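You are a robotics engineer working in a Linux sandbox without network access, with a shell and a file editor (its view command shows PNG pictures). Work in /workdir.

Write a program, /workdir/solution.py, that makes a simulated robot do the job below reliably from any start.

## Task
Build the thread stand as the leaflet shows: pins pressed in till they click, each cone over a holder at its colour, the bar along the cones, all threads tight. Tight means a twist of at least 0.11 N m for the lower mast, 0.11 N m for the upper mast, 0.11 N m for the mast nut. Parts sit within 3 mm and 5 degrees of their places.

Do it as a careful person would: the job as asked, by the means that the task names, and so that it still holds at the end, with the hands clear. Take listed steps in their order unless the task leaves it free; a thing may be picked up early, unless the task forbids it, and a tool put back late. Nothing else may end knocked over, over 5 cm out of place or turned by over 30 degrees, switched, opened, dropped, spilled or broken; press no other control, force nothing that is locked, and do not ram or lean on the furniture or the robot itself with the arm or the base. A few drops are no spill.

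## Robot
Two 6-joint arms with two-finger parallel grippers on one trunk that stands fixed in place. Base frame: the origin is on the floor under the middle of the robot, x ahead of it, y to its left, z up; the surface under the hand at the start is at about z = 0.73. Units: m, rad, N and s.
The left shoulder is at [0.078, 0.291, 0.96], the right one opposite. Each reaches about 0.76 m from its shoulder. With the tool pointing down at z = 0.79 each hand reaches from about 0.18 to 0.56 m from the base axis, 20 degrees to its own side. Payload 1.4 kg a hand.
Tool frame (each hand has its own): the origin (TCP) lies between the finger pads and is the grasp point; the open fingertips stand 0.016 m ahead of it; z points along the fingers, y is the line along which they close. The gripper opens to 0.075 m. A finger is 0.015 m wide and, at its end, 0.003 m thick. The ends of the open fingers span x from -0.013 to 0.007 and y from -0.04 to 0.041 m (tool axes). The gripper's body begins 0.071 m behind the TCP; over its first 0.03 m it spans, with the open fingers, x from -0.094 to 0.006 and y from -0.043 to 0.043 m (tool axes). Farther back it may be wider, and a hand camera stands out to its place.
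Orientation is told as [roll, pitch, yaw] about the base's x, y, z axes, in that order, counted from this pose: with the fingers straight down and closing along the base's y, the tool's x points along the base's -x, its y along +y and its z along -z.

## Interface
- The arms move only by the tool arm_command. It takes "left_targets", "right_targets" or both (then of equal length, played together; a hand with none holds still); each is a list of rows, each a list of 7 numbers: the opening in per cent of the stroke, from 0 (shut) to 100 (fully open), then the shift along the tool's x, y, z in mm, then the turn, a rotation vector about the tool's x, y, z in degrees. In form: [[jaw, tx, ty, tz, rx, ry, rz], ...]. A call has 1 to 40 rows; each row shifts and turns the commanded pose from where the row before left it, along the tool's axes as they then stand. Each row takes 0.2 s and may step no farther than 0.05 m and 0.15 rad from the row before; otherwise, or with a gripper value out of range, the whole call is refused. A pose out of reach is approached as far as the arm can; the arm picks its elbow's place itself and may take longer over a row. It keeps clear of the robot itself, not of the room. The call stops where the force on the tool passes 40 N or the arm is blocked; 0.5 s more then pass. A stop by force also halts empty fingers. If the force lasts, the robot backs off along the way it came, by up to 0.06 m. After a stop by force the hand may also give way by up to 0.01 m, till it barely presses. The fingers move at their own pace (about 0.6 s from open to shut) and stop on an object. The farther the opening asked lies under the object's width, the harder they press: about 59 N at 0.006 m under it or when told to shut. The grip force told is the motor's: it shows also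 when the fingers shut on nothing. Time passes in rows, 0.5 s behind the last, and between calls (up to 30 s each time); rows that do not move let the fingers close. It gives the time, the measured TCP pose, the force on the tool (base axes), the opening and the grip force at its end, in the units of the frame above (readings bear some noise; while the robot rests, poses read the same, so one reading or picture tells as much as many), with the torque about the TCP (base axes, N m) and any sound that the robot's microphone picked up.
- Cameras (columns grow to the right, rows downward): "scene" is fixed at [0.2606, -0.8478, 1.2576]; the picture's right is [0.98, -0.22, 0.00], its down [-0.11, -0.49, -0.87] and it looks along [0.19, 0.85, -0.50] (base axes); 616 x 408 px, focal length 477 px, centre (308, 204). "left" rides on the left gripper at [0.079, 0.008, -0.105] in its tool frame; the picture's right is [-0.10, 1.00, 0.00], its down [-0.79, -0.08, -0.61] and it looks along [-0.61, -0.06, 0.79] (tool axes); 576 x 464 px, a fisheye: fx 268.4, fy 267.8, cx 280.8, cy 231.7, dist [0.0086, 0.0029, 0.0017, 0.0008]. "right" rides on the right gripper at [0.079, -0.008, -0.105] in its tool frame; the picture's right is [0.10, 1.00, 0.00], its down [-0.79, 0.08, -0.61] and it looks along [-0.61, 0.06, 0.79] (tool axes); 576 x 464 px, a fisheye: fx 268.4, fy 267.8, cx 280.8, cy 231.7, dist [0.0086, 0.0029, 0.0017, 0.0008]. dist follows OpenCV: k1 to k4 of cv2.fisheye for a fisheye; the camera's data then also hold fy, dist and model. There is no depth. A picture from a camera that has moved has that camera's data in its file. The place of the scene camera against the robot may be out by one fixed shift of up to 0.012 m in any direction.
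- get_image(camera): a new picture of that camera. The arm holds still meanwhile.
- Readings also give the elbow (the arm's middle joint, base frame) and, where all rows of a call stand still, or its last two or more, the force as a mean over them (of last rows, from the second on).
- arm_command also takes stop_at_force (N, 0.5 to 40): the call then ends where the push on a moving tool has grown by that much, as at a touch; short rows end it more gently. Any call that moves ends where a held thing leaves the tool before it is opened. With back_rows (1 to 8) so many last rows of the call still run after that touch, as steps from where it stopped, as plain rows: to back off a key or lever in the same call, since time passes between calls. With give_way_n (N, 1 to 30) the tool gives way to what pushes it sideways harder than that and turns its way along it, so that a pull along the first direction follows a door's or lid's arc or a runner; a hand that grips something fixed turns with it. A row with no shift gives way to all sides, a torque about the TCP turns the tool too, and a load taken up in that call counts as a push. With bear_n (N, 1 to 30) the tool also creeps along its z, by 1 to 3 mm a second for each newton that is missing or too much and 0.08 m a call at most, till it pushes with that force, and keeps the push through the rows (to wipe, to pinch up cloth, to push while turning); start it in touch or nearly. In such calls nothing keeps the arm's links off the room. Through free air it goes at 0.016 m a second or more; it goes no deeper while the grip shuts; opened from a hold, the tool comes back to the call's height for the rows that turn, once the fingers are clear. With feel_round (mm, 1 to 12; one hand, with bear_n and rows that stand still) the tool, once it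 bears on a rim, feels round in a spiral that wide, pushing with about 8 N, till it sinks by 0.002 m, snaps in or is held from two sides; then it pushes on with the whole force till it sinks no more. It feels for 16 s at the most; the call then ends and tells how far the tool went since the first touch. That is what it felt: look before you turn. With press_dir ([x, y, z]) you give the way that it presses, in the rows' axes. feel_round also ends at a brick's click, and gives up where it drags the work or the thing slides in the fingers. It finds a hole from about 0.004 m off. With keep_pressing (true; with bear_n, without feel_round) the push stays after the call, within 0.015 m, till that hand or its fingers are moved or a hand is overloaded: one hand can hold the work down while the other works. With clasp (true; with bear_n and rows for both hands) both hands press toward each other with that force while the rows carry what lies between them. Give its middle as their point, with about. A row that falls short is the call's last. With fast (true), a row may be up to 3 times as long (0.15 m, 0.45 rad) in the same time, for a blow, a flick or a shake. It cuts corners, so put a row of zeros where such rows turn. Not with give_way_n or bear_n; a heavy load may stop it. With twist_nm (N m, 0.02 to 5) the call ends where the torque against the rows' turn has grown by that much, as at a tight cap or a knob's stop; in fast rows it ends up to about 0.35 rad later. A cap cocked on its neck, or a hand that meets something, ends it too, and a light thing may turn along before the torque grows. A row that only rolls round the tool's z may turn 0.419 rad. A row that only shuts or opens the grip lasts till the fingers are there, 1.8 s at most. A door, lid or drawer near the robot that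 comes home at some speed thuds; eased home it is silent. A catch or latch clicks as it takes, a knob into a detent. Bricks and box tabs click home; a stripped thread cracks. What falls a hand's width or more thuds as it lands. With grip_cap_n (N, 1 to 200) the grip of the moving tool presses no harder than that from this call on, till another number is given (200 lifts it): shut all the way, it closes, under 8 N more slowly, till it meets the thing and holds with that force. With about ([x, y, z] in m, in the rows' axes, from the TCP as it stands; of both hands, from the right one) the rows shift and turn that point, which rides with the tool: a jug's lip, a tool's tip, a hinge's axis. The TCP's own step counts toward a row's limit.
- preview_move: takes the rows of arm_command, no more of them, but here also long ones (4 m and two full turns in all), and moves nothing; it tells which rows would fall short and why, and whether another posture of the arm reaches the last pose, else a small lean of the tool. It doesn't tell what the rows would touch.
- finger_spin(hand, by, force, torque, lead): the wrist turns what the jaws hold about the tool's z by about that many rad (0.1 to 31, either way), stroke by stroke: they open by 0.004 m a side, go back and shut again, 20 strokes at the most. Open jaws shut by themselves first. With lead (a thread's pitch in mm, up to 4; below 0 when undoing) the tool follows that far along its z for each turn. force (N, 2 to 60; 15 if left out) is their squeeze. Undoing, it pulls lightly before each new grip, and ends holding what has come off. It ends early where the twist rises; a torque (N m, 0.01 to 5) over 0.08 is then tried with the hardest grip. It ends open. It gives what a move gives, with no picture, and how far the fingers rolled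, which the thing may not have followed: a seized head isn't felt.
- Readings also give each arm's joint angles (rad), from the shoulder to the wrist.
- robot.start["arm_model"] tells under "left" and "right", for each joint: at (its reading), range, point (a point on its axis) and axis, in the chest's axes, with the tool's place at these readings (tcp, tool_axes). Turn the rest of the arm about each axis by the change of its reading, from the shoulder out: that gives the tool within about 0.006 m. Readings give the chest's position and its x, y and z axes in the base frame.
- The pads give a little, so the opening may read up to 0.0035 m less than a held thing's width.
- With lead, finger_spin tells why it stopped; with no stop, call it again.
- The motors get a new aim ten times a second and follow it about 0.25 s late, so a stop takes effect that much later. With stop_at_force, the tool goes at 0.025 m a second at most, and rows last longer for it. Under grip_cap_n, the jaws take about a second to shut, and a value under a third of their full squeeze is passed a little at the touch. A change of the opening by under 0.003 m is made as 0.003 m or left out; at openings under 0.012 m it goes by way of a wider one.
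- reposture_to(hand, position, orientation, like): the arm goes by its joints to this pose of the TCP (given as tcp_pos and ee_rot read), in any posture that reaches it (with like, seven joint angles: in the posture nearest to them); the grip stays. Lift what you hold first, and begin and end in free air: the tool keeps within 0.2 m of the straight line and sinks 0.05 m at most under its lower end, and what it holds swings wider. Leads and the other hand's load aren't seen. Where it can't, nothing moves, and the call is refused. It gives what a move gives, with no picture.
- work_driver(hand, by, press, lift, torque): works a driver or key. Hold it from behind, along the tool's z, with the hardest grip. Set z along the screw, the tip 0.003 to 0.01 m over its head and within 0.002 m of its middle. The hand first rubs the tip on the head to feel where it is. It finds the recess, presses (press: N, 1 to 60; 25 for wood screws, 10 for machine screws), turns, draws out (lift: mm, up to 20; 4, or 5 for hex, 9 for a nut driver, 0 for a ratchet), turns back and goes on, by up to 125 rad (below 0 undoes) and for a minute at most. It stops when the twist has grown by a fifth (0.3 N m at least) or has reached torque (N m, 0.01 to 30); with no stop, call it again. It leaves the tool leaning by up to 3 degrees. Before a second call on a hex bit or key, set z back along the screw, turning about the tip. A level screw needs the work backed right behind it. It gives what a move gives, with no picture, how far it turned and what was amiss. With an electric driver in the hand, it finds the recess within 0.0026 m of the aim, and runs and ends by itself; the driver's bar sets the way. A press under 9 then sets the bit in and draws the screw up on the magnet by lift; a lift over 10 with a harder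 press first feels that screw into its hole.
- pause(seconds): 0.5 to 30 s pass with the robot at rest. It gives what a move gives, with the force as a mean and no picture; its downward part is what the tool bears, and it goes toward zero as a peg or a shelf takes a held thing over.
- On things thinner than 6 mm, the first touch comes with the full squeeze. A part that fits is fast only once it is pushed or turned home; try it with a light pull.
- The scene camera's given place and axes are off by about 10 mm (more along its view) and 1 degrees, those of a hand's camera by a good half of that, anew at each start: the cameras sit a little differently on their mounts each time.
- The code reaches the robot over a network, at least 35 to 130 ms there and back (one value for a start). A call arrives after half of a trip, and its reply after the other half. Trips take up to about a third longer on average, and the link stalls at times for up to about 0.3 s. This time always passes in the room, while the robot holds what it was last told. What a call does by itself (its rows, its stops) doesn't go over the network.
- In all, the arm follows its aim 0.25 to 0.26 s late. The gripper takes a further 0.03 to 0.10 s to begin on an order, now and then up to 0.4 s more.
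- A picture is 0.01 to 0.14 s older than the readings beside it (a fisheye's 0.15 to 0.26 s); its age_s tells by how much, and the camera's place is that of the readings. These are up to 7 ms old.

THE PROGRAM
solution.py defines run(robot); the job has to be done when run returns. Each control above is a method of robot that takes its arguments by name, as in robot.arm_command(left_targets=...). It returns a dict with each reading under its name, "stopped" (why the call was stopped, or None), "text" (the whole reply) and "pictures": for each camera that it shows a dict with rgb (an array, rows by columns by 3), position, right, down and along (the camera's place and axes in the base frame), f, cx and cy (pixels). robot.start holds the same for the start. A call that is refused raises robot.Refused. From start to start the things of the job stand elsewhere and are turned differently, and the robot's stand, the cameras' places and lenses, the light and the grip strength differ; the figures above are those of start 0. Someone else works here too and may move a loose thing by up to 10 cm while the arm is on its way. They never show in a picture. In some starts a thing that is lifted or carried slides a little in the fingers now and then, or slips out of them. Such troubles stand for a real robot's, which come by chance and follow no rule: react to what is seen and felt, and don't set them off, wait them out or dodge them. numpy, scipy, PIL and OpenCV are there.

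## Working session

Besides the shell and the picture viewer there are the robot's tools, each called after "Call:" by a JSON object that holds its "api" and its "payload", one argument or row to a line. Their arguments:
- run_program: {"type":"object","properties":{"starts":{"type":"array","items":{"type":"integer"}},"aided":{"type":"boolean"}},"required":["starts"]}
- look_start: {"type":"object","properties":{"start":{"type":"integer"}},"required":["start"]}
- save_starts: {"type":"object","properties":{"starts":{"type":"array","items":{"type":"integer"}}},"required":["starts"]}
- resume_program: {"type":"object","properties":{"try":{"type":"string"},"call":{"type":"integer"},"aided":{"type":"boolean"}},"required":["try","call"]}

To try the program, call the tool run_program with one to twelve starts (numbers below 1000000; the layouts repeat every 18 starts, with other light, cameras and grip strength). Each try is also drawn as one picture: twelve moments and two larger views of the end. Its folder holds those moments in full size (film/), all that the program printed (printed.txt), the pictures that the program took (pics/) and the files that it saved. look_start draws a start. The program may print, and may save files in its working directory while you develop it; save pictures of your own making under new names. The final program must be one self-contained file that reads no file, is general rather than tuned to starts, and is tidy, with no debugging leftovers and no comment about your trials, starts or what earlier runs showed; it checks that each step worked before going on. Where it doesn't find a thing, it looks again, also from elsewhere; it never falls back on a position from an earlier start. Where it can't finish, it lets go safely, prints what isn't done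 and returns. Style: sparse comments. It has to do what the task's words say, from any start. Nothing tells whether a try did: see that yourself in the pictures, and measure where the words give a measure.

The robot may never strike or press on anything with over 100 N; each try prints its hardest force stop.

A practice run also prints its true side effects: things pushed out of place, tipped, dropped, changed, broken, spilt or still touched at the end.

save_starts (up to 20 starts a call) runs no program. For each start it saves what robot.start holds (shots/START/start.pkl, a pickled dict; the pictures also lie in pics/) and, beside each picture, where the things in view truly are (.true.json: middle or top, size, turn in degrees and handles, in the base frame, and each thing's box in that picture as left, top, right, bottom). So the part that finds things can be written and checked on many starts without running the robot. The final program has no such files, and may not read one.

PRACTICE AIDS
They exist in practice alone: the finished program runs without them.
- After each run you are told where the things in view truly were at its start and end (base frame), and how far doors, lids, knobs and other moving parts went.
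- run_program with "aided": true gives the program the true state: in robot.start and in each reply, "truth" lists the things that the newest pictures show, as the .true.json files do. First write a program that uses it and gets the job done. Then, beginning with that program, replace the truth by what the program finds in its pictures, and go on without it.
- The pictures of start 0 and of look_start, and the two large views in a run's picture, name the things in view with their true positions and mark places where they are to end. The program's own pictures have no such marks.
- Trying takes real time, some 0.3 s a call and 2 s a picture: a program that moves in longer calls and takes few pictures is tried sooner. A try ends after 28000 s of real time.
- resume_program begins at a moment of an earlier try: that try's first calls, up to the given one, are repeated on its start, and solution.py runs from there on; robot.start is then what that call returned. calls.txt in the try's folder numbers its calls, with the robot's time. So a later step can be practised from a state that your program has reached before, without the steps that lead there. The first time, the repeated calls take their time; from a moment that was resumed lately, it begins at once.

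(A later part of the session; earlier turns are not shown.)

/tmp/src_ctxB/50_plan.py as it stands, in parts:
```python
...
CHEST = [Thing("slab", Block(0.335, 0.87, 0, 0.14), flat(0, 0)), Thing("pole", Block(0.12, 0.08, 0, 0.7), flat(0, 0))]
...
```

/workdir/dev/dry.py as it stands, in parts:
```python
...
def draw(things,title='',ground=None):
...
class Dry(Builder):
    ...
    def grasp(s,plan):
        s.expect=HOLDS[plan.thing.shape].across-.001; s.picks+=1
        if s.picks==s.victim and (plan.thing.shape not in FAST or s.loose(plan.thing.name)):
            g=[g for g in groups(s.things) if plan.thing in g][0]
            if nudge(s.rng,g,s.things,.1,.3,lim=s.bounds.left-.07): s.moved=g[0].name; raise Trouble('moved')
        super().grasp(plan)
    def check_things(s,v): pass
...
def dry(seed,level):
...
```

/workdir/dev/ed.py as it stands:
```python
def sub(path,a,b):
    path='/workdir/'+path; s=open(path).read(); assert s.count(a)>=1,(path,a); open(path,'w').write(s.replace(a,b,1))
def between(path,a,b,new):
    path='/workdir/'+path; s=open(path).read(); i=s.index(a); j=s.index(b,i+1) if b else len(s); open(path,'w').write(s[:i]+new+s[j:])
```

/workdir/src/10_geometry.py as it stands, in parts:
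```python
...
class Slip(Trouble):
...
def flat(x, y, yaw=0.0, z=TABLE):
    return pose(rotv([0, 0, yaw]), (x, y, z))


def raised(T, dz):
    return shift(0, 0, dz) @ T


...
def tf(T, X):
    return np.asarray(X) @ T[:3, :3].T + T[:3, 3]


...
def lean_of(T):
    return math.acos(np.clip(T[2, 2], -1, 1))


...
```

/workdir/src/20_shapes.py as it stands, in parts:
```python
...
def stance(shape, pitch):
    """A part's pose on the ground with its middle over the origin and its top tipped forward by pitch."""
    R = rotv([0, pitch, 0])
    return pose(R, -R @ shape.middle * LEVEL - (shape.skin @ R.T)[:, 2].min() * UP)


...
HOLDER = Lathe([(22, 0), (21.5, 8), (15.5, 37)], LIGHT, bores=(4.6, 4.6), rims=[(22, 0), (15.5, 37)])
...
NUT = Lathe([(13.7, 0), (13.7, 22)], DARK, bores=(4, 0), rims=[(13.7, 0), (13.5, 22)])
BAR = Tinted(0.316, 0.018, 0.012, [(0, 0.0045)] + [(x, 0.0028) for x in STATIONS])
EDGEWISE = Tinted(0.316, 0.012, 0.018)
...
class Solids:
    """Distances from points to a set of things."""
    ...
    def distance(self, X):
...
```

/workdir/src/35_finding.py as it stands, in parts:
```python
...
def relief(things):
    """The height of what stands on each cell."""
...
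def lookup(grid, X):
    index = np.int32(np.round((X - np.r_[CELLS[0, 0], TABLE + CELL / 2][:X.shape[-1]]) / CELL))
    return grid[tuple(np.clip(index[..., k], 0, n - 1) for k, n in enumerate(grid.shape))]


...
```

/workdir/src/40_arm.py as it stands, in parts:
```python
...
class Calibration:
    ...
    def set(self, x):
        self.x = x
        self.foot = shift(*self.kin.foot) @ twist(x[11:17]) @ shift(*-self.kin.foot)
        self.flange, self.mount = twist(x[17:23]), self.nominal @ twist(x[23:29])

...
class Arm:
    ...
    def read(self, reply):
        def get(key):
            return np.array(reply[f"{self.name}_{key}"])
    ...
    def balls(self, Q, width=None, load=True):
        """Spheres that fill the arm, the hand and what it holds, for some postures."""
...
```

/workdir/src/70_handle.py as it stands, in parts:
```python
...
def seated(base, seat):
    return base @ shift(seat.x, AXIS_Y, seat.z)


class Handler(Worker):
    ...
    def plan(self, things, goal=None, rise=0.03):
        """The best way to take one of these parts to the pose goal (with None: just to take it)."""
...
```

```bash
cd /workdir; cat src/80_build.py; cat dev/aid.py
```

```text
# ---------------------------------------------------------------- the job

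class Mating:
    """A held part at its mate. Heights count from origin, which lies on the mate's axis under the base."""

    def __init__(self, arm, origin, heading):
        self.arm, self.origin, self.heading, self.spot = arm, origin, heading, np.zeros(3)

    @property
    def foot(self):
        return self.arm.grip[:3, 3]

    @property
    def place(self):
        return tf(self.arm.T, self.foot) - self.origin

    def at(self, z):
        return hand_pose(self.arm.grip, self.origin + self.spot + z * UP, self.heading)

    def press(self, z, force):
        self.arm.bear(self.at(z), self.foot, -force * UP)


class Builder(Hauler):
    turned = 0.0

    def frame_in(self, view):
        """The base's pose as the hand that took this view sees it, if enough of it shows."""
        fit = self.refit(self.base, view, 0.002, 0.01)
        return fit.T if fit.score > 0.3 else self.base.T

    def mating(self, arm, frame, seat, heading):
        if arm.held.shape is BAR:
            heading += wrap(yaw_of(frame) - heading, math.pi)
        return Mating(arm, tf(frame, (seat.x, AXIS_Y, seat.entry)) - seat.entry * UP, heading)

    def sight_seat(self, arm, seat, heading, doubtful):
        """Looks at the held part and at the stand."""
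        view = self.look(arm)
        self.regard_held(arm, view, doubtful)
        self.cover(view)
        return self.mating(arm, self.sight(self.base, view), seat, heading)

    def offer(self, arm, seat):
        """Brings the held part onto its mate, trying the likeliest spots in turn till it sinks."""
        thing, over = arm.held, hover(arm.held.shape, seat)
        goal, force = seated(self.base.T, seat), 6.5 if arm.held.shape is PIN else 4.3
        heading = self.placing(arm, thing, arm.grip, goal, over)[1]
        if heading is None:
            self.set_aside(thing, self.handy(), seat=seat)
            raise Trouble(f"the {thing.name} has to be taken anew")
        axes = rotv([0, 0, heading])[:, :2]
        peek = axes[:, 1] * 0.035 * (thing.shape is BAR) * (1 if arm is self.right else -1)
        self.visit(arm, hand_pose(arm.grip, goal[:3, 3] + over * UP + peek, heading))

        grid = np.mgrid[-0.007:0.0071:0.0005, -0.005:0.0051:0.0005].reshape(2, -1).T
        chance = np.exp(-0.5 * ((grid / (0.002, 0.0012)) ** 2).sum(1))
        catch = 1 / (1 + (norm(grid[:, None] - grid, axis=-1) / seat.play) ** 6)
        aim, drift, sunk = np.zeros(2), np.array([-0.0005, 0]), seat.entry - 0.003
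        mating, tried = None, 0
        for attempt in range(14):
            if mating is None:
                mating = self.sight_seat(arm, seat, heading, attempt + self.attempt > 0)
                mating.spot = axes @ (aim - drift)
                arm.slide(mating.at(seat.entry + 0.009), learn=attempt == 0)
            mating.spot = axes @ (aim - drift)
            arm.slide(mating.at(seat.entry + 0.0035))
            arm.settle(mating.at(seat.entry + 0.0025), min(0.4 * seat.play, 0.002), mating.foot, tries=4)
            arm.slide(mating.at(seat.entry - max(seat.play, 0.002)), 0.002, learn=False)
            for push in (0.6 * force, force):
                if sunk < mating.place[2] < seat.entry + 0.005:
                    mating.press(sunk, push)
            there, mating.spot = mating.place @ axes, mating.place * LEVEL
            dev_note(self, "peck", attempt, aim * 1000, there * 1000, (mating.place[2] - seat.entry) * 1000, arm.force[2])  #dev
            if mating.place[2] < sunk and norm(there) < seat.play + 0.008:
                return mating
            if mating.place[2] < seat.entry + 0.003 and norm(there - aim) < 0.006:
                chance *= 1 - 0.85 * catch[norm(grid - there, axis=1).argmin()]
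                drift += 0.3 * (there - aim)
                aim, tried = grid[(catch @ chance).argmax()], tried + 1
                if tried % 4:
                    arm.slide(mating.at(seat.entry + 0.005), learn=False)
                    continue
            arm.slide(mating.at(max(mating.place[2], seat.entry) + 0.014), learn=False)
            mating = None
        raise Trouble(f"the {thing.name} doesn't find its place")

    def bring(self, name, seat):
        """Gets a part of this name into a hand and onto its mate."""
        goal, rise = seated(self.base.T, seat), hover(KINDS[name].shape, seat)
        for arm in self.arms:
            if arm.held and arm.held.name == name:
                return self.offer(arm, seat)
            if arm.held:
                self.set_aside(arm.held, self.handy())
        parts = self.loose(name)
        if not parts:
            raise Trouble(f"the {name} isn't in sight")
        begun, fallen = [t for t in parts if self.on_mate(t)], [t for t in parts if t.fallen]
        if fallen and not begun:
            self.turned = 0.0
            return self.offer(self.take_up(fallen[0]), seat)
        plan = self.plan(begun or parts, goal, rise)
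        dev_note(self, "plan", plan.merit, plan.arm and (plan.arm.name, plan.thing.name, tilt_of(plan.grip), yaw_of(plan.T)))  #dev
        if plan.merit < 0.3 and not begun and parts[0].shape not in FAST:
            part = max(parts, key=lambda t: self.plan([t]).merit)
            self.set_aside(part, (part.p + self.handy()) / 2, seat=seat)
            plan = self.plan([part], goal, rise)
        if plan.arm is None:
            raise Trouble(f"the {name} can't be taken to its place")
        if not begun:
            self.turned = 0.0
            self.pick(plan)
            return self.offer(plan.arm, seat)
        view = self.grasp(plan)
        if plan.thing.shape not in (CONE, BAR):
            return Mating(plan.arm, plan.thing.p * LEVEL + TABLE * UP, yaw_of(plan.T))
        plan.arm.slide(raised(plan.arm.T, 0.005), 0.004, learn=False)
        return self.mating(plan.arm, self.frame_in(view), seat, yaw_of(plan.T))

    def press_in(self, mating):
        for force in (9, 12, 14, 16, 18, 21, 24):
            mating.press(mating.place[2] - 0.002, force)
            dev_note(self, "press", force, mating.place * 1000, mating.arm.force)  #dev
            if "snap" in mating.arm.text or "click" in mating.arm.text:
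                return
        raise Trouble("a pin doesn't click in")

    def screw_on(self, mating, seat):
        """Turns the held part clockwise, stroke by stroke, till it is tight. Ends with the fingers open round it."""
        arm, thing = mating.arm, mating.arm.held
        thread, gape = THREADED[thing.shape], HOLDS[thing.shape].across + 0.018
        mating.press(seat.z + thread, 4)
        dev_note(self, "on thread", (mating.place[2] - seat.z) * 1000)  #dev
        p, grip, before = mating.origin + mating.place, arm.grip @ shift(0, 0, -0.002 * (thing.shape is NUT)), self.turned
        first, last = self.swing(self.room_at(arm, thing, p, alone=False, width=gape), grip, p)
        middle, stops = (first + last) / 2, 0

        def heading():
            return middle + wrap(yaw_of(arm.T @ grip) - middle)

        def arc(end, sink):
            begin = heading()
            return arm.postures([hand_pose(grip, p - sink * UP, h)
                                 for h in np.linspace(begin, end, int(abs(end - begin) / 0.12) + 2)[1:]])

        while stops < 2:
            if self.turned - before > thread / PITCH + 2.5:
                raise Trouble(f"the {thing.name} doesn't get tight")
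            begin, sink = heading(), min(self.turned * PITCH, 0.004) - min(before * PITCH, 0.004)
            ran = arm.follow(arc(last, sink + 0.002 * (thing.shape is NUT and self.turned == before)), 0.03,
                             push=(grip[:3, 3], -1.0 * UP), twist_nm=TWIST)
            stroke = begin - heading()
            self.turned += max(stroke, 0) / (2 * math.pi)
            stops = 0 if ran or "torque grew" not in arm.text else stops + 1 if stroke < 0.35 else 1
            if not ran or self.turned - before < 0.6: dev_note(self, "stroke %.2f %.2f" % (stroke, self.turned), ran, arm.moment, arm.force, (tf(arm.T @ grip, (0, 0, 0)) - p) * 1000)  #dev
            arm.set_jaw(gape)
            back = [first, max(middle + 0.25, min(heading(), first)), middle][stops]
            arm.follow(arc(back, sink), 0.04)
            if stops < 2:
                arm.settle(hand_pose(grip, p - sink * UP, back), 0.003 if thing.shape is NUT else 0.004, tries=4, upright=1)
                arm.set_jaw(0)
        if self.turned < thread / PITCH - 1.2:
            raise Trouble(f"the {thing.name} jams on its thread")

    def let_down(self, mating, seat):
        """Lowers a part to its seat; a cone has play there, and is let go just over it with its axis on the pin's."""
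        arm, cone = mating.arm, mating.arm.held.shape is CONE
        if cone:
            mating.spot = np.zeros(3)
        arm.slide(mating.at(seat.z + 0.004), 0.006, learn=cone)
        if cone:
            arm.settle(mating.at(seat.z + 0.002), 0.0006, mating.foot)
        for force, slack in ((2, 0.0035 if cone else -1), (4, 0.0035 if cone else 0.002)):
            if mating.place[2] > seat.z + slack:
                mating.press(seat.z - 0.001, force)
        dev_note(self, "down", (mating.place - seat.z * UP) * 1000, arm.force)  #dev

    def examine(self, thing, view, seat):
        """How well a part shows at its seat, and how far it is off: along the table and turned."""
        T = self.frame_in(view) @ seat
        cov = level_spread(T, 0.002, 0.0003, 0.003, 0.05)
        fit = Fit([view], [thing], T, cov + camera_doubt(view, T, 0.0003, 0.001))
        off = untwist(inv(T) @ fit.T)
        dev_fit(self, "left %s" % (off * MM), thing, view, fit)  #dev
        return fit.score, off

    def mount(self, name, seat):
        """One step of the leaflet."""
        shape, place = KINDS[name].shape, seated(np.eye(4), seat)
        if any(t.name == name and t.seat is not None and np.allclose(t.seat, place) for t in self.things):
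            return
        self.pending = name, seat
        for tries_left in (2, 1, 0):
            mating = self.bring(name, seat)
            arm, thing = mating.arm, mating.arm.held
            if thing.fallen or shape in FAST and inv(arm.grip)[2, 3] > HOLDS[shape].height + 0.012:
                mating.press(seat.z + 0.004, 4)
                self.release(arm)
                thing.T, thing.fallen, thing.under = flat(*mating.origin[:2], 0, thing.p[2]), False, []
                mating = self.bring(name, seat)
                arm = mating.arm
            if shape is PIN:
                self.press_in(mating)
            elif shape in THREADED:
                self.screw_on(mating, seat)
            else:
                self.let_down(mating, seat)
            self.release(arm)
            thing.T = self.base.T @ place
            self.base.shape.filled |= {k for k, x in enumerate(STATIONS) if x == seat.x}
            score, off = self.examine(thing, self.look(arm), place)
            if score < 0.25 or shape is HOLDER and norm(off[:2]) > 0.004:
                raise Trouble(f"the {name} isn't seen in its place")
            if not tries_left or not (shape is CONE and norm(off[:2]) > 0.0018 or shape is BAR and abs(off[5]) > 2 * DEG):
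                break
            thing.T = thing.T @ flat(off[0], off[1], off[5], 0)
        thing.seat, self.pending = place, None
        self.move_base(self.base.T)

    def steps(self):
        """The leaflet's steps in their order; in each row the places farthest from the parts come first."""
        leftward = sorted(range(4), key=lambda k: tf(self.base.T, (STATIONS[k], 0, 0))[1])
        return [*(("spool pin", SEATS[PIN][k]) for k in leftward),
                ("lower mast", SEATS[LOWER][0]), ("upper mast", SEATS[UPPER][0]),
                *(("cone holder", SEATS[HOLDER][k]) for k in leftward),
                *((f"{self.base.shape.order[k]} thread cone", SEATS[CONE][k]) for k in leftward[::-1]),
                ("thread guide bar", SEATS[BAR][0]), ("mast nut", SEATS[NUT][0])]

    def stand_back(self):
        """Gets the hands out of whatever they were doing; a part that isn't on its mate stays in its hand."""
        for arm in self.arms:
            if arm.held:
                arm.held.T = arm.T @ arm.grip
            if arm.held and (arm.jaw or self.on_mate(arm.held)):
                self.release(arm)
            elif self.room(arm).clearance(arm.q)[0] < 0.02:
                if not arm.held and arm.jaw < 0.02:
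                    arm.set_jaw(min(arm.width + 0.02, STROKE))
                self.back_off(arm, 0.05)

    def persist(self, action, *arguments):
        """Does a step; after any trouble it stands back, looks at everything anew and tries again."""
        for self.attempt in range(6):
            try:
                if self.attempt:
                    self.stand_back()
                    if self.ground is not None:
                        self.take_stock()
                        self.tidy()
                return action(*arguments)
            except Trouble as trouble:
                print(f"Trouble: {trouble}.")
                if isinstance(trouble, Slip):
                    self.dropped.add(trouble.part)
                dev_trouble(self)  #dev
        raise Trouble("trying again didn't help")

    def get_bearings(self):
        self.find_base()
        self.calibrate(6, 3)
        self.take_stock()

    def finish(self):
        self.stand_back()
        self.empty_hands()
        for arm in self.arms:
            self.rest(arm)

    def build(self):
        """Gives the parts that could not be fitted."""
        todo = None
        try:
            self.persist(self.get_bearings)
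            dev_mark(self, "bearings")  #dev
            with contextlib.suppress(Trouble):
                self.persist(self.draw_in)
            dev_mark(self, "drawn")  #dev
            self.persist(self.calibrate, 5, 1.5)
            self.persist(self.take_stock)
            with contextlib.suppress(Trouble):
                self.persist(self.look_ahead)
            todo = self.steps()
            while todo:
                dev_mark(self, "s%d" % (16 - len(todo)), todo[0][0])  #dev
                self.persist(self.mount, *todo[0])
                todo.pop(0)
        except Trouble as trouble:
            print(f"Giving up: {trouble}.")
        try:
            self.finish()
        except Trouble as trouble:
            print(f"The hands are not at rest: {trouble}.")
        return ["all parts"] if todo is None else [name for name, _ in todo]


def run(robot):
    robot = Proxy(robot)  #dev
    left = Builder(robot).build()
    print("Not fitted: " + ", ".join(left) + "." if left else "The thread stand is built.")
import pickle, os, time, sys
np.set_printoptions(precision=2,suppress=True,linewidth=200)
MM=np.r_[[1e3]*3,[1/DEG]*3]
class Proxy:
    """counts calls, keeps the truth"""
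    def __init__(s,robot,n=0): s.r=robot; s.n=n; s.start=robot.start; s.Refused=robot.Refused; s.truth=robot.start.get('truth',[]); s.last=None; s.known={}
    def __getattr__(s,k):
        f=getattr(s.r,k)
        def g(**kw):
            s.n+=1; d=f(**kw); s.last=d
            with open('log.txt','a') as fh: fh.write(f"#{s.n} {k} "+str({a:(b if not a.endswith('targets') else len(b)) for a,b in kw.items()})+' '+(extra(d['text']) if k!='get_image' else '')+'\n')
            if (d.get('stopped') and 'torque grew' not in d['text']) or 'out of reach' in d['text']: print('#',s.n,extra(d['text'])[:260])
            if d.get('pictures'):
                s.truth=d.get('truth',[]); names={t['name'] for t in s.truth}
                s.known.update({(t['name'],tuple(t['centre'])):t for t in s.truth})
            if 'heard' in d['text'] and 'snap' not in d['text']: print('#',s.n,extra(d['text'])[:260])
            return d
        return g
def extra(text):
    keep=[l for l in text.split('\n') if not l.startswith(('left_','right_','chest','clock','left joints','right joints','stops so far'))]
    return ' | '.join(keep)
SH={'spool pin':PIN,'lower mast':LOWER,'upper mast':UPPER,'cone holder':HOLDER,'thread guide bar':BAR}
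def truth_things(start):
    import json
    out=[]
    for t in start:
        n=t['name']; sh=CONE if 'thread cone' in n else Base() if 'base' in n else SH.get(n)
        if sh is None: continue
        out.append(Thing(n,sh,flat(*t['centre'][:2],t['yaw']*DEG,t['foot_top_z'][0])))
    return out
def aided_world(w,layout=None):
    w.things=truth_things(layout or w.robot.start['truth'])
    w.base=[t for t in w.things if 'base' in t.name][0]; w.base.shape.order=COLOURS
    P=np.array([t.p for t in w.things if t.shape is PIN]); d=P[P[:,1].argmax()]-P[P[:,1].argmin()]
    w.things.append(Thing('pin rack',PIN_RACK,flat(*P.mean(0)[:2],math.atan2(d[1],d[0]))))
    P=np.array([t.p for t in w.things if t.shape in(LOWER,UPPER)]); d=P[1]-P[0]
    w.things.append(Thing('mast rack',MAST_RACK,flat(*P.mean(0)[:2],math.atan2(d[1],d[0]))))
    w.things.append(Thing('leaflet',Block(.1,.3,0,.22),flat(w.base.p[0]+.22,w.base.p[1]+.02)))
def regauge(w,B0):
    G=w.base.T@inv(B0); w.gauge=G
    for t in w.things:
        if t is not w.base: t.T=G@t.T
def overlay(view,items,name,scale=3,crop=None):
    im=cv2.resize(np.clip(view.img*1.3,0,255).astype(np.uint8)[...,::-1],None,fx=scale,fy=scale,interpolation=cv2.INTER_CUBIC)
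    for k,s in enumerate(items):
        for u,v in s.uv: cv2.circle(im,(int((u+.5)*scale),int((v+.5)*scale)),1,[(0,255,0),(0,0,255),(255,0,255),(0,255,255)][k%4],-1)
    if crop is not None:
        u,v=view.project(np.array(crop)); u=int(np.clip(u*scale,288,im.shape[1]-288)); v=int(np.clip(v*scale,232,im.shape[0]-232)); im=im[v-232:v+232,u-288:u+288]
    cv2.imwrite(name,im)
def checkpoint(w,name):
    r=w.robot; w.robot=None
    for a in w.arms: a.robot=None
    ims=[]
    class P(pickle.Pickler):
        def persistent_id(s,o):
            if isinstance(o,(Lathe,Tinted)):
                for k,v in globals().items():
                    if v is o: return 'G'+k
            if isinstance(o,np.ndarray) and o.size>100000 and o.dtype!=np.uint8: return 'N'
            if isinstance(o,type) and o.__name__ in globals() and globals()[o.__name__] is o and o.__module__==Thing.__module__: return 'G'+o.__name__
    with open(name+'.ck','wb') as f: P(f).dump((w.__dict__,r.n))
    w.robot=r
    for a in w.arms: a.robot=r
    print('checkpoint',name,'call',r.n,'real %.0f cpu %.0f'%(time.time()-T00,time.process_time()))
def restore(robot,path,cls):
    class U(pickle.Unpickler):
        def persistent_load(s,i): return None if i=='N' else globals()[i[1:]]
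    d,n=U(open(path,'rb')).load(); w=cls.__new__(cls); w.__dict__.update(d); w.robot=Proxy(robot,n)
    for a in w.arms: a.robot=w.robot
    for s in w.sightings: revive(s.view)
    return w
def true_of(w,name,near):
    L=[t for t in w.robot.truth if t['name']==name]
    if not L: return None
    return min(L,key=lambda t:norm(np.array(t['centre'])-near))
def st(a,tag): print(tag,'#',a.robot.n,a.T[:3,3]*1e3,'F',a.force,'w %.1f %.0f'%(a.width*1e3,a.squeeze),extra(a.text)[:200] if not a.stopped else '')

T00=time.time(); OVER=True
def fmt(x):
    if isinstance(x,(float,np.floating)): return '%.2f'%x
    return str(x)
def dev_note(w,*a): print('  #%d'%w.robot.n,*map(fmt,a))
def dev_fit(w,tag,thing,view,fit):
    tr=[t for t in w.robot.truth if t['name']==thing.name]
    tr=min(tr,key=lambda t:norm(np.array(t['centre'])-thing.p)) if tr else None
    print('  #%d'%w.robot.n,tag,thing.name,untwist(inv(thing.T)@fit.T)*MM,'score %.2f n %d share %.2f'%(fit.score,fit.count,fit.share),tr and (tr['centre'][:2],tr['foot_top_z'][0],tr['yaw'],tr['tilt']) or '')
    if OVER:
        os.makedirs('o',exist_ok=True); overlay(view,fit.sights(fit.T),'o/%03d_%s.jpg'%(w.robot.n,tag.split()[0]),2)
def hull_of(things):
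    P=np.vstack([tf(t.T,t.shape.balls[:,:3])[:,:2] for t in things]); return cv2.convexHull(P.astype(np.float32))
def dev_steps(w,first=0,last=99):
    for k,step in enumerate(w.steps()):
        if first<=k<=last:
            dev_mark(w,f's{k}',step[0]); w.persist(w.mount,*step)
def dev_mark(w,name,*a):
    print('\nMARK',name,*a,'t=%.0f'%(w.robot.last or {}).get('clock',0),end=' ')
    S=w.sightings
    if name[0]=='s': w.sightings=[]
    checkpoint(w,name); w.sightings=S
def dev_trouble(w):
    import traceback
    print('   at',' < '.join('%s:%d'%(f.name,f.lineno) for f in traceback.extract_tb(sys.exc_info()[2])[::-1]),'#',w.robot.n)
    w.robot.get_image(camera='scene')
    print('   truth',[(t['name'],t['centre'],t['tilt']) for t in w.robot.truth if t['tilt']>2])
def revive(v):
    rows, cols = np.indices(v.rgb.shape[:2])
    v.inside = np.hypot(cols - v.c[0], rows - v.c[1]) < 280
    v.inside[:3] = v.inside[-3:] = v.inside[:, :3] = v.inside[:, -3:] = False
    gain = 170 / max(np.percentile(v.rgb[v.inside], 90), 30)
    v.img = cv2.GaussianBlur(v.rgb.astype(np.float32) * np.float32(gain), (0, 0), 0.6); v.slopes={}; v.tinted=None
def dump(obj,name):
    class P(pickle.Pickler):
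        def persistent_id(s,o):
            if isinstance(o,(Lathe,Tinted)):
                for k,v in globals().items():
                    if v is o: return 'G'+k
            if isinstance(o,Proxy) or isinstance(o,np.ndarray) and o.size>100000 and o.dtype!=np.uint8: return 'N'
            if isinstance(o,type) and o.__name__ in globals() and globals()[o.__name__] is o and o.__module__==Thing.__module__: return 'G'+o.__name__
    with open(name,'wb') as f: P(f).dump(obj)
def undump(path):
    class U(pickle.Unpickler):
        def persistent_load(s,i): return None if i=='N' else globals()[i[1:]]
    return U(open(path,'rb')).load()
def dev_found(w,thing,score):
    tr=[t for t in getattr(w.robot,'known',{}).values() if t['name']==thing.name]
    e=min([norm(np.array(t['centre'][:2])-thing.p[:2]) for t in tr]+[9.999])
    print('   ',thing.name[:9],'%.2f'%score,thing.p*1e3//1,'%.0f'%(e*1e3),end=';')
import builtins
class Quiet:
    """keeps the tool's reply short: everything goes to log.out"""
    f=None
def print(*a,**k):
    if Quiet.f is None: Quiet.f=open('out.txt','a') if LIVE else sys.stdout
    builtins.print(*a,**{**k,"file":Quiet.f,"flush":True})
    if LIVE and a and str(a[0]).startswith(('Trouble','Giving','Not fit','The thread','The hands')): builtins.print(*a)
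LIVE=sys.argv[0].endswith(('solution.py','robot_link.py'))

def dev_lag(a,path,commands,way,ran,learn):
    load=a.cal.terms(a.q,0)[[1,2,3],[6,7,8]]
    with open('lag.pk','ab') as f: pickle.dump(dict(n=a.robot.n,arm=a.name,q0=path[0],goal=path[-1],q=a.q,cmd=commands[-1],way=way,ran=ran,learn=learn,load=load,held=a.held and a.held.name,lag=a.lag.copy(),F=a.force,rows=len(commands),by=sys._getframe(2).f_code.co_name,p=a.T[:3,3]),f)
```

```bash
cd /workdir; cat dev/dry.py; cat dev/dry2.sh; cat dev/e21.py; cat dev/rep.py; cat dev/stray.py; cat dev/off.py; cat dev/build.py
```

```text
"""dry run of the planning: perfect arms, known things.  python3 dev/dry.py first last [level]"""
import os; os.environ['OMP_NUM_THREADS']=os.environ['OPENBLAS_NUM_THREADS']='1'
exec(open('/workdir/dev/off.py').read())
import traceback
ALL=pickle.load(open('/workdir/dev/all.pk','rb')); VERB=os.environ.get('V')
def mk(n,T): return Thing(n,Base() if 'base' in n else KINDS[n].shape,T.copy())
def draw(things,title='',ground=None):
    im=np.full((330,520,3),255,np.uint8)
    def P(X): X=np.atleast_2d(X); return np.c_[260-X[:,1]*400,340-X[:,0]*400].astype(np.int32)
    for t in things:
        col={'red':(0,0,255),'blu':(255,0,0),'bro':(30,70,130),'bla':(0,0,0),'thr':(0,200,255),'mas':(255,0,255),'low':(0,0,0),'upp':(150,150,150)}.get(t.name[:3],(0,150,0))
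        cv2.polylines(im,[cv2.convexHull(P(tf(t.T,np.vstack(t.shape.slices))))],True,col,2)
    if ground is not None: cv2.polylines(im,[P(ground[:,0])],True,(220,220,220),1)
    for y in(.3,-.3): cv2.circle(im,tuple(P([.06,y])[0]),4,(0,0,0),-1); cv2.circle(im,tuple(P([.06,y])[0]),240,(200,200,200),1)
    cv2.putText(im,title,(10,20),0,.5,(0,0,0),1); cv2.rectangle(im,(0,0),(519,329),(0,0,0)); return im
def groups(things):
    G=[[t] for t in things if t.shape not in FAST]
    for g in G: g+=[t for t in things if t.shape in FAST and t.seat is None and SLOTS[t.shape][0]==g[0].name]
    return G
def gap(g,things):
    rest=[t for t in things if t not in g]
    return min((Solids(rest).distance(tf(t.T,t.shape.balls[:,:3]))-t.shape.balls[:,3]).min() for t in g)
def nudge(rng,g,things,far,turn,least=.012,lim=None):
    old=[t.T for t in g]
    for _ in range(50):
        a=rng.uniform(0,7); d=far*rng.uniform(.5,1); c=g[0].p
        M=shift(c[0]+d*math.cos(a),c[1]+d*math.sin(a),0)@flat(0,0,rng.uniform(-turn,turn),0)@shift(-c[0],-c[1],0)
        for t,T in zip(g,old): t.T=M@T
        if gap(g,things)>least and .2<g[0].p[0]<.72 and -.6<g[0].p[1]<.55 and (lim is None or g[0].p[1]<lim): return True
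        for t,T in zip(g,old): t.T=T
def layout(seed,level):
    rng=np.random.default_rng(seed); things=[mk(*x) for x in ALL[seed%18]]
    if not any(t.shape is NUT for t in things):
        n=Thing('mast nut',NUT,None); things.append(n)
        while True:
            n.T=flat(rng.uniform(.28,.62),rng.uniform(-.36,.15))
            if gap([n],things)>.025: break
    if level:
        M=shift(rng.normal(0,.008*level),rng.normal(0,.015*level),0)@shift(.45,0,0)@flat(0,0,rng.normal(0,.02*level),0)@shift(-.45,0,0)
        for t in things: t.T=M@t.T
        for g in groups(things): nudge(rng,g,things,.02*level,.1*level,.02)
    return things,rng
class Dummy: T=np.eye(4)
class DryArm(Arm):
    def play(s,poses,jaws=None,**o):
        w=s.w; s.text,s.stopped='',None; w.calls+=1; w.rows+=len(poses)
        if 'twist_nm' in o and w.turned>THREADED[s.held.shape]/PITCH-.3: s.text='torque grew'; return False
        Q=[s.kin.ik(T) for T in poses]
        if any(q is None for q in Q): w.flag('UNREACH %s'%where()); raise Trouble('unreachable row')
        by=where()
        if 'go' not in by.split('<')[:2]:
            c=s.T@s.grip if s.held else s.T; p=c[:3,3]
            near=[t for t in w.things if t is s.held or t.shape in HOLDS and (norm((t.p-p)[:2])<.02 or t.shape is BAR and norm(t.p-p)<.08) or t is w.base and 'haul' in by]
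            g=w.room(s,near,load=False).clearance(Q[::2]).min()
            if g<-.004: w.flag('TOUCH %.0f %s'%(g*1e3,by))
        s.way=0.; s.q=Q[-1]; s.command=s.reading=poses[-1]
        if jaws: s.jaw=jaws[-1]
        if s.jaw: s.width=s.jaw
        elif s.held: s.width=HOLDS[s.held.shape].across-.001
        else: s.width=w.expect
        return True
    def realign(s): s.adrift=False
    def strain(s,*a): return np.zeros(6)
def where(): return '<'.join(f.name for f in traceback.extract_stack()[-3:-8:-1] if f.name not in('follow','slide'))
_press=Mating.press
Mating.press=lambda s,z,f:_press(s,z-.0015*(sys._getframe(1).f_code.co_name=='offer'),f)
class Dry(Builder):
    def flag(s,m):
        if m not in s.flags: s.flags.append(m)
    def look(s,arm):
        for a in s.arms:
            if a.held: a.held.T=a.T@a.grip
        return Dummy
    def cover(s,v): pass
    def sight(s,thing,v):
        if thing is s.base and sys._getframe(1).f_code.co_name=='haul' and s.hauled:
            s.hauled=False; return thing.T@shift(0,AXIS_Y,0)@flat(*s.rng.normal(0,.003,2),s.rng.normal(0,.04),0)@shift(0,-AXIS_Y,0)
        s.hauled=sys._getframe(1).f_code.co_name=='haul'
        return thing.T
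    def haul(s,*a): s.expect=.007; super().haul(*a)
    def grasp(s,plan):
        s.expect=HOLDS[plan.thing.shape].across-.001; s.picks+=1
        if s.picks==s.victim and (plan.thing.shape not in FAST or s.loose(plan.thing.name)):
            g=[g for g in groups(s.things) if plan.thing in g][0]
            if nudge(s.rng,g,s.things,.1,.3,lim=s.bounds.left-.07): s.moved=g[0].name; raise Trouble('moved')
        super().grasp(plan)
    def check_things(s,v): pass
    def regard_held(s,arm,v,d=False):
        if s.sides and s.side_view(arm) is None: s.flag('noside '+arm.held.name[-6:])
    def press_in(s,m): m.press(PLATE-.012,1)
    def examine(s,*a): return 1,np.zeros(6)
    def find_base(s): s.things=[]; s.survey(); s.things=[s.base]; s.bounds=s.bounds._replace(far=max(s.bounds.far,tf(s.base.T,corners(-.195,.195,-.055,.055,0))[:,0].max()+.04))
    def calibrate(s,count,doubt):
        for arm in s.arms:
            s.rest(s.other(arm)); arm.jaw=STROKE; Q=list(s.calibration_looks(arm,count))
            if len(Q)<count: s.flag('few looks')
            for q in Q[:2]: s.go(arm,q)
    def list_things(s,views): s.things=list(s.world)
def dev_note(w,*a):
    if VERB and a[0] in('plan','aside','site','bar arms'): print('  ',*map(fmt,a))
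    if a[0]=='plan' and a[1]<getattr(w,'worst',(9,))[0] and a[1]>-9: w.worst=(round(float(a[1]),2),a[2][1][-6:])
    if a[0]=='site': w.asides.append('site %.2f %.2f'%tuple(a[2])+' bar'*bool(a[3])+' legs %d'%len(a[1]))
    if a[0]=='aside': w.asides.append(a[1].split()[-1])
def dev_mark(w,*a): w.stage=a[0]
def dev_lag(*a): pass
def dev_fit(*a): pass
def dev_trouble(w):
    e=sys.exc_info()
    if str(e[1])!='moved': w.flag('%s: %s @%s'%(w.stage,e[1],'<'.join(f.name for f in traceback.extract_tb(e[2])[::-1][:4])))
_print=print
def print(*a,**k):
    if VERB or not str(a[0]).startswith(('Trouble','Giving')): _print(*a,**k)
def dry(seed,level):
    class R: start=pickle.load(open(f'/workdir/shots/{seed%18}/start.pkl','rb')); Refused=KeyError
    w=Dry(R); w.world,w.rng=layout(seed,level); w.base=w.world[[t.name for t in w.world].index('cone stand base')]; w.base.shape.order=COLOURS
    w.flags,w.calls,w.rows,w.picks,w.asides,w.stage,w.moved,w.hauled=[],0,0,0,[],'start','',False
    w.victim=int(w.rng.integers(1,19)) if level else -1; w.sides=bool(os.environ.get('SIDES'))
    for a in w.arms:
        a.__class__=DryArm; a.w=w; a.lag[:]=0; a.cal.set(a.cal.MEAN+w.rng.normal(size=29)*a.cal.SIGMA*(level>0)*.8)
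    first=draw(w.world); t0=time.process_time(); left=w.build()
    print(seed,'FAIL '+w.stage if left else 'ok','%.0fs'%(time.process_time()-t0),'rows',w.rows,'aside',w.asides,getattr(w,'worst',''),w.moved and 'moved '+w.moved,*['\n      '+f for f in w.flags[:4]],flush=True)
    if left or VERB: cv2.imwrite(f'/workdir/v/dry{seed}.png',np.hstack([first,draw(w.things,str(seed),w.ground)]))
    return w
if __name__=='__main__':
    for seed in range(int(sys.argv[1]),int(sys.argv[2])): dry(seed,float(sys.argv[3]) if len(sys.argv)>3 else 0)
#!/bin/bash
# dry2.sh first last level
m=$(( ($1+$2)/2 )); cd /workdir
timeout ${T:-540} python3 dev/dry.py $1 $m $3 > /tmp/d1.txt 2>&1 &
timeout ${T:-540} python3 dev/dry.py $m $2 $3 > /tmp/d2.txt 2>&1; wait; cat /tmp/d1.txt /tmp/d2.txt | sed "s/'//g; s/rows [0-9]* aside//"
def run(robot):
    robot=Proxy(robot); w=Builder(robot); rng=np.random.default_rng(int(abs(robot.start['left_tcp_pos'][0])*1e4))
    w.persist(w.get_bearings); w.persist(w.draw_in); w.persist(w.take_stock); dev_mark(w,'drawn')
    steps=w.steps(); log=[]
    for k in (0,2,4,5,6,8,9,10,12,15,14):
        name,seat=steps[k]
        try:
            goal=seated(w.base.T,seat); rise=hover(KINDS[name].shape,seat)
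            if k in(5,14,15): goal=raised(goal,-.03)
            plan=w.plan(w.loose(name),goal,rise)
            if plan.arm is None: continue
            arm,thing=plan.arm,plan.thing; p0=thing.p.copy(); w.pick(plan)
            h=w.placing(arm,thing,arm.grip,goal,rise)[1]; q=arm.solve(hand_pose(arm.grip,goal[:3,3]+rise*UP,h)); w.rest(w.other(arm),q)
            path=arm.steps(w.room(arm).route(q),.025); poses=arm.rows_to(arm.lead(path)[0]); n=min(int(rng.integers(4,11)),len(poses)-1)
            arm.held=None; w.things.remove(thing); poses=poses[:n+3]
            arm.play(poses,[0.]*n+[.075]*(len(poses)-n)); robot.pause(seconds=3); robot.get_image(camera='scene')
            tr=sorted([t for t in robot.truth if t['name']==name and t['tilt']>2 and norm(np.array(t['centre'][:2])-p0[:2])>.003],key=lambda t:norm(np.array(t['centre'][:2])-arm.T[:2,3]))
            print('DROP',name,'from',p0,'row',n,'of',len(path),'hand',arm.T[:3,3],'->',tr and (tr[0]['centre'],tr[0]['tilt']))
            w.back_off(arm,.05)
        except Exception as e:
            print('ERR',name,repr(e))
            for a in w.arms: a.held=None
    w.unsure=True; views=[v for o in(0,.07,-.05) for v in w.survey(o)]
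    S=w.sightings; w.sightings=[]; dump(dict(w=w,views=views,truth=list(robot.known.values()),last=robot.truth),'drops.pk'); w.sightings=S
    dev_mark(w,'end')
"""short report of runs: python3 dev/rep.py 036"""
import sys,glob,re,collections
for d in sorted(sum((glob.glob(f'/workdir/runs/{a}*') for a in sys.argv[1:]),[])):
    L=open(d+'/out.txt').read().split('\n'); stage='-'; pecks=collections.OrderedDict(); out=[]; low=[]; left=[]; turns=[]; press=[]
    for l in L:
        if l.startswith('MARK'): stage=l.split()[1]
        if ' peck ' in l: pecks[stage]=pecks.get(stage,0)+1
        if l.startswith(('Trouble','Giving','Not fit','The hands')) or l.startswith('# '): out.append(stage+' '+l[:170])
        m=re.search(r"missing (\[.*\])",l)
        if m and m.group(1)!='[]': out.append(stage+' missing '+m.group(1)[:100])
        m=re.search(r"#(\d+) (sight|held|left|side|again) .*?([a-z]+) \[[^\]]*\] score ([\d.]+)",l)
        if m and float(m.group(4))<(.36 if m.group(2)!='held' else .3): low.append('%s:%s-%s%s'%(m.group(1),m.group(2),m.group(3),m.group(4)[1:]))
        m=re.search(r"stroke ([-\d.]+) ([\d.]+) False",l)
        if m: turns.append(stage+':'+m.group(2))
        m=re.search(r" press (\d+)",l)
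        if m and int(m.group(1))>14: press.append(stage+':'+m.group(1))
    print(d.split('/')[-1],'pecks',{k:v for k,v in pecks.items() if v>1},'aside',sum(' aside ' in l for l in L),'stops',*turns,'press',*press)
    if low: print('   low',*low)
    for o in out[:14]: print('   ',o)
exec(open('/workdir/dev/off.py').read())
def prepare(s):
    d=undump(f'/workdir/runs/038_start{s}/drops.pk'); w=d['w']; views=d['views'][:16]
    for v in views: revive(v)
    for t in w.things: t.fallen=False; t.under=[]
    w.base.shape.size=.2
    b=[t for t in d['last'] if 'base' in t['name']][0]; G=w.base.T@inv(flat(*b['centre'][:2],b['yaw']*DEG))
    truth=list(d['last'])+[t for t in d['truth'] if 'nut' in t['name']][-1:]
    for t in truth: t['c']=tf(G,t['centre'])
    w.robot=type('R',(),dict(n=0,known={})); w.dropped=set(); w.list_things(views); print()
    return w,views,truth
if __name__=='__main__':
  for s in map(int,sys.argv[1:]):
    w,views,truth=prepare(s); print(s,'missing',w.missing()); bare=bare_table(views)
    for name in sorted(set(w.missing())|{'mast nut','cone holder'},key=list(KINDS).index):
        if name in('mast nut','cone holder'):
            w.things=[t for t in w.things if t.name!=name]
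            for v in views: w.cover(v)
        kind=KINDS[name]; t0=time.time(); V=volume(views,kind.paint,w.base); t1=time.time(); top=relief(w.things); known=np.maximum(bare,np.float32(top>0))
        print(name,'true',[(t['c'].round(3).tolist(),t['tilt']) for t in truth if t['name']==name]); out=[]
        for shape in [kind.shape]+[EDGEWISE]*(kind.shape is BAR):
            for score,T in resting(V,top,known,shape):
                th=Thing(name,shape,T); th.under=[w.base]*int(th.middle[2]>TABLE+PLATE); e,th.T=confirm(views,th,.007); out.append((e,score,th))
        out.sort(key=lambda o:-o[0]-.3*o[1]); n=0
        for k,(e,score,th) in enumerate(out):
            c=th.middle; err=min([norm(t['c']-c) for t in truth if t['name']==name]+[9])
            if k<3+kind.count: print('    e %.2f v %.2f'%(e,score),c*1e3,'tilt %.0f'%(lean_of(th.T)/DEG),'err %.0f'%(err*1e3),'EDGE'*(th.shape is EDGEWISE))
        for e,score,th in out:
            if e>.45 and w.count(name)<kind.count and Solids(w.things).distance(tf(th.T,th.shape.core)).min()>0: w.things.append(th)
        for v in views: w.cover(v)
        print('    time %.1f %.1f n %d'%(t1-t0,time.time()-t1,len(out)))
import glob,sys,time
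for p in sorted(glob.glob('/workdir/src/*.py'))+['/workdir/dev/aid.py']: exec(compile(open(p).read(),p,'exec'))
SETS=sorted(glob.glob('/workdir/runs/0*/data.pk'))
def load(path):
    d=undump(path); w=d['w']; w.things=[]; G=w.base.T@inv(d['B0'])
    for v in d["sv"]+d["cv"]: revive(v); v.hands=[h+(None,None) if len(h)==4 else h for h in v.hands]; w.cover(v)
    T=truth_things(d['truth'])
    for t in d['truth']:
        if t['name']=='mast nut': T.append(Thing('mast nut',NUT,flat(*t['centre'][:2])))
    P=np.array([t.p for t in T if t.shape is PIN]); e=P[P[:,1].argmax()]-P[P[:,1].argmin()]
    T.append(Thing('pin rack',PIN_RACK,flat(*P.mean(0)[:2],math.atan2(e[1],e[0]))))
    P=np.array([t.p for t in T if t.shape in(LOWER,UPPER)]); e=P[1]-P[0]
    T.append(Thing('mast rack',MAST_RACK,flat(*P.mean(0)[:2],math.atan2(e[1],e[0]))))
    for t in T: t.T=G@t.T
    d['things']=T; return d
import sys,glob
parts=sorted(glob.glob('/workdir/src/*.py'))
txt=''.join(open(p).read() for p in parts).rstrip()+'\n'
if len(sys.argv)==1: txt=''.join(l for l in txt.splitlines(True) if not l.rstrip().endswith('#dev'))
for extra in sys.argv[1:]: txt+='\n\n'+open('/workdir/dev/'+extra).read()
open('/workdir/solution.py','w').write(txt); compile(txt,'solution.py','exec')
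```

```bash
cd /workdir; python3 - <<'E'
exec(open('dev/ed.py').read())
import re
s=open('dev/dry.py').read()
s=s.replace("        super().grasp(plan)\n","        return super().grasp(plan)\n")
s=s.replace("    def check_things(s,v): pass\n","""    def check_things(s,v): pass
    def frame_in(s,v): return s.base.T
    def search(s,*a): pass
    def pick(s,plan):
        s.src=plan.thing.p.copy(); super().pick(plan)
    def offer(s,arm,seat):
        t=arm.held; s.offers+=1
        if s.offers in s.drops and not t.fallen:
            goal=seated(s.base.T,seat)[:3,3]; rest=[x for x in s.things if x is not t]; top=relief(rest); S=Solids(rest+CHEST)
            for _ in range(500):
                p=s.src+s.rng.uniform(0,.8)*(goal-s.src)+s.rng.normal(0,.04,3); sh=t.shape
                if sh is BAR: sh=EDGEWISE; T=flat(*p[:2],s.rng.uniform(0,7))
                else: T=flat(*p[:2],s.rng.uniform(0,7))@stance(sh,math.pi if sh in(HOLDER,NUT) and s.rng.random()<.25 else sh.lying)
                z=lookup(top,tf(T,sh.middle)[None,:2])[0]
                if z>.025: continue
                T=raised(T,z)
                if (S.distance(tf(T,sh.balls[:,:3]))-sh.balls[:,3]).min()>-.001 and p[0]>.2: break
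            else: return super().offer(arm,seat)
            t.T,t.shape,t.fallen,t.under=T,sh,True,[s.base]*int(z>0); arm.held=None; arm.width=0
            s.asides.append('DROP '+t.name[-6:]+' on'*int(z>0)+' inv'*int(lean_of(T)>3)); s.pics.append(draw(s.things,t.name,s.ground)); raise Slip(t.name)
        return super().offer(arm,seat)
""")
s=s.replace("    w.victim=int(w.rng.integers(1,19)) if level else -1;","    w.offers=0; w.pics=[]; w.drops=set(w.rng.choice(np.arange(1,20),int(os.environ.get('DROPS',0)),False))\n    w.victim=int(w.rng.integers(1,19)) if level else -1;")
s=s.replace("np.hstack([first,draw(w.things,str(seed),w.ground)])","np.hstack([first,*w.pics[-1:],draw(w.things,str(seed),w.ground)])")
s=s.replace("if VERB and a[0] in('plan','aside','site','bar arms')","if VERB and a[0] in('plan','aside','site','righting','plain','lay')")
s=s.replace("    if a[0]=='aside': w.asides.append(a[1].split()[-1])","    if a[0]=='aside': w.asides.append(a[1].split()[-1])\n    if a[0]=='lay': w.asides.append('lay')")
open('dev/dry.py','w').write(s)
E
mkdir -p v; time dev/dry2.sh 0 4 0
```

```text
0 ok 22s  [site 0.53 0.44 bar legs 1, nut] (1.26, d cone) 
1 ok 17s  [site 0.53 0.44 bar legs 1, cone, holder] (1.35, d cone) 
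2 ok 19s  [site 0.53 0.43 bar legs 1, holder, holder] (1.33, de bar) 
3 ok 16s  [site 0.52 0.49 bar legs 1] (1.21, de bar) 
real	0m40.186s
user	1m14.676s
sys	0m0.564s
```

```bash
cd /workdir; time DROPS=5 dev/dry2.sh 0 18 0
```

```text
The hands are not at rest: there is no free spot for the lower mast.
0 FAIL s4 14s  [site 0.53 0.44 bar legs 1, nut, DROP r mast on, lay, lay, lay, lay, lay, lay] (1.63, ol pin)  
      s4: the lower mast slipped out of the fingers @offer<bring<mount<persist 
      s4: there is no free spot for the lower mast @lay_down<take_up<bring<mount 
      s4: there is no free spot for the lower mast @lay_down<set_aside<offer<offer
1 FAIL s0 12s  [site 0.53 0.44 bar legs 1, cone, holder, DROP ol pin] (1.69, ol pin)  
      s0: the spool pin slipped out of the fingers @offer<bring<mount<persist 
      s0: the fallen spool pin cant be taken @take_up<bring<mount<persist
2 FAIL s3 13s  [site 0.53 0.43 bar legs 1, holder, holder, DROP ol pin, DROP ol pin] (1.63, ol pin)  
      s1: the spool pin slipped out of the fingers @offer<bring<mount<persist 
      s3: the spool pin slipped out of the fingers @offer<bring<mount<persist 
      s3: the fallen spool pin cant be taken @take_up<bring<mount<persist
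3 ok 32s  [site 0.52 0.49 bar legs 1, DROP ol pin, lay, DROP ol pin on, lay, DROP d cone on, lay, cone, DROP st nut, nut] (1.23, de bar)  
      s1: the spool pin slipped out of the fingers @offer<bring<mount<persist 
      s2: the spool pin slipped out of the fingers @offer<bring<mount<persist 
      s10: the brown thread cone slipped out of the fingers @offer<bring<mount<persist 
      s15: the mast nut slipped out of the fingers @offer<bring<mount<persist
4 ok 29s  [site 0.58 0.57 bar legs 1, holder, DROP holder, holder, DROP holder, holder, cone, DROP d cone, cone, DROP d cone, cone, DROP d cone, lay, cone] (1.05, de bar)  
      s9: the cone holder slipped out of the fingers @offer<bring<mount<persist 
      s12: the blue thread cone slipped out of the fingers @offer<bring<mount<persist 
      s13: the brown thread cone slipped out of the fingers @offer<bring<mount<persist
The hands are not at rest: there is no free spot for the cone holder.
5 FAIL s7 27s  [site 0.53 0.49 bar legs 1, cone, holder, holder, nut, DROP ol pin on, DROP holder, lay, lay, lay, lay, lay, lay] (1.35, holder)  
      s0: the spool pin slipped out of the fingers @offer<bring<mount<persist 
      s7: the cone holder slipped out of the fingers @offer<bring<mount<persist 
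      s7: there is no free spot for the cone holder @lay_down<take_up<tidy<persist 
      s7: there is no free spot for the cone holder @lay_down<set_aside<tidy<persist
Traceback (most recent call last):
  File "/workdir/dev/dry.py", line 147, in <module>
    for seed in range(int(sys.argv[1]),int(sys.argv[2])): dry(seed,float(sys.argv[3]) if len(sys.argv)>3 else 0)
                                                          ~~~^^^^^^^^^^^^^^^^^^^^^^^^^^^^^^^^^^^^^^^^^^^^^^^^^^^
  File "/workdir/dev/dry.py", line 136, in dry
    w=Dry(R); w.world,w.rng=layout(seed,level); w.base=w.world[[t.name for t in w.world].index(cone stand base)]; w.base.shape.order=COLOURS
                            ~~~~~~^^^^^^^^^^^^
  File "/workdir/dev/dry.py", line 34, in layout
    n=Thing(mast nut,NUT,None); things.append(n)
  File "/workdir/src/20_shapes.py", line 205, in __init__
    self.fallen, self.under = lean_of(T) > 0.05 or shape is EDGEWISE, []
                              ~~~~~~~^^^
  File "/workdir/src/10_geometry.py", line 93, in lean_of
    return math.acos(np.clip(T[2, 2], -1, 1))
                             ~^^^^^^
TypeError: NoneType object is not subscriptable
Traceback (most recent call last):
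  File "/workdir/dev/dry.py", line 147, in <module>
    for seed in range(int(sys.argv[1]),int(sys.argv[2])): dry(seed,float(sys.argv[3]) if len(sys.argv)>3 else 0)
                                                          ~~~^^^^^^^^^^^^^^^^^^^^^^^^^^^^^^^^^^^^^^^^^^^^^^^^^^^
  File "/workdir/dev/dry.py", line 136, in dry
    w=Dry(R); w.world,w.rng=layout(seed,level); w.base=w.world[[t.name for t in w.world].index(cone stand base)]; w.base.shape.order=COLOURS
                            ~~~~~~^^^^^^^^^^^^
  File "/workdir/dev/dry.py", line 34, in layout
    n=Thing(mast nut,NUT,None); things.append(n)
  File "/workdir/src/20_shapes.py", line 205, in __init__
    self.fallen, self.under = lean_of(T) > 0.05 or shape is EDGEWISE, []
                              ~~~~~~~^^^
  File "/workdir/src/10_geometry.py", line 93, in lean_of
    return math.acos(np.clip(T[2, 2], -1, 1))
                             ~^^^^^^
TypeError: NoneType object is not subscriptable
real	2m8.263s
user	2m7.140s
sys	0m0.554s
```

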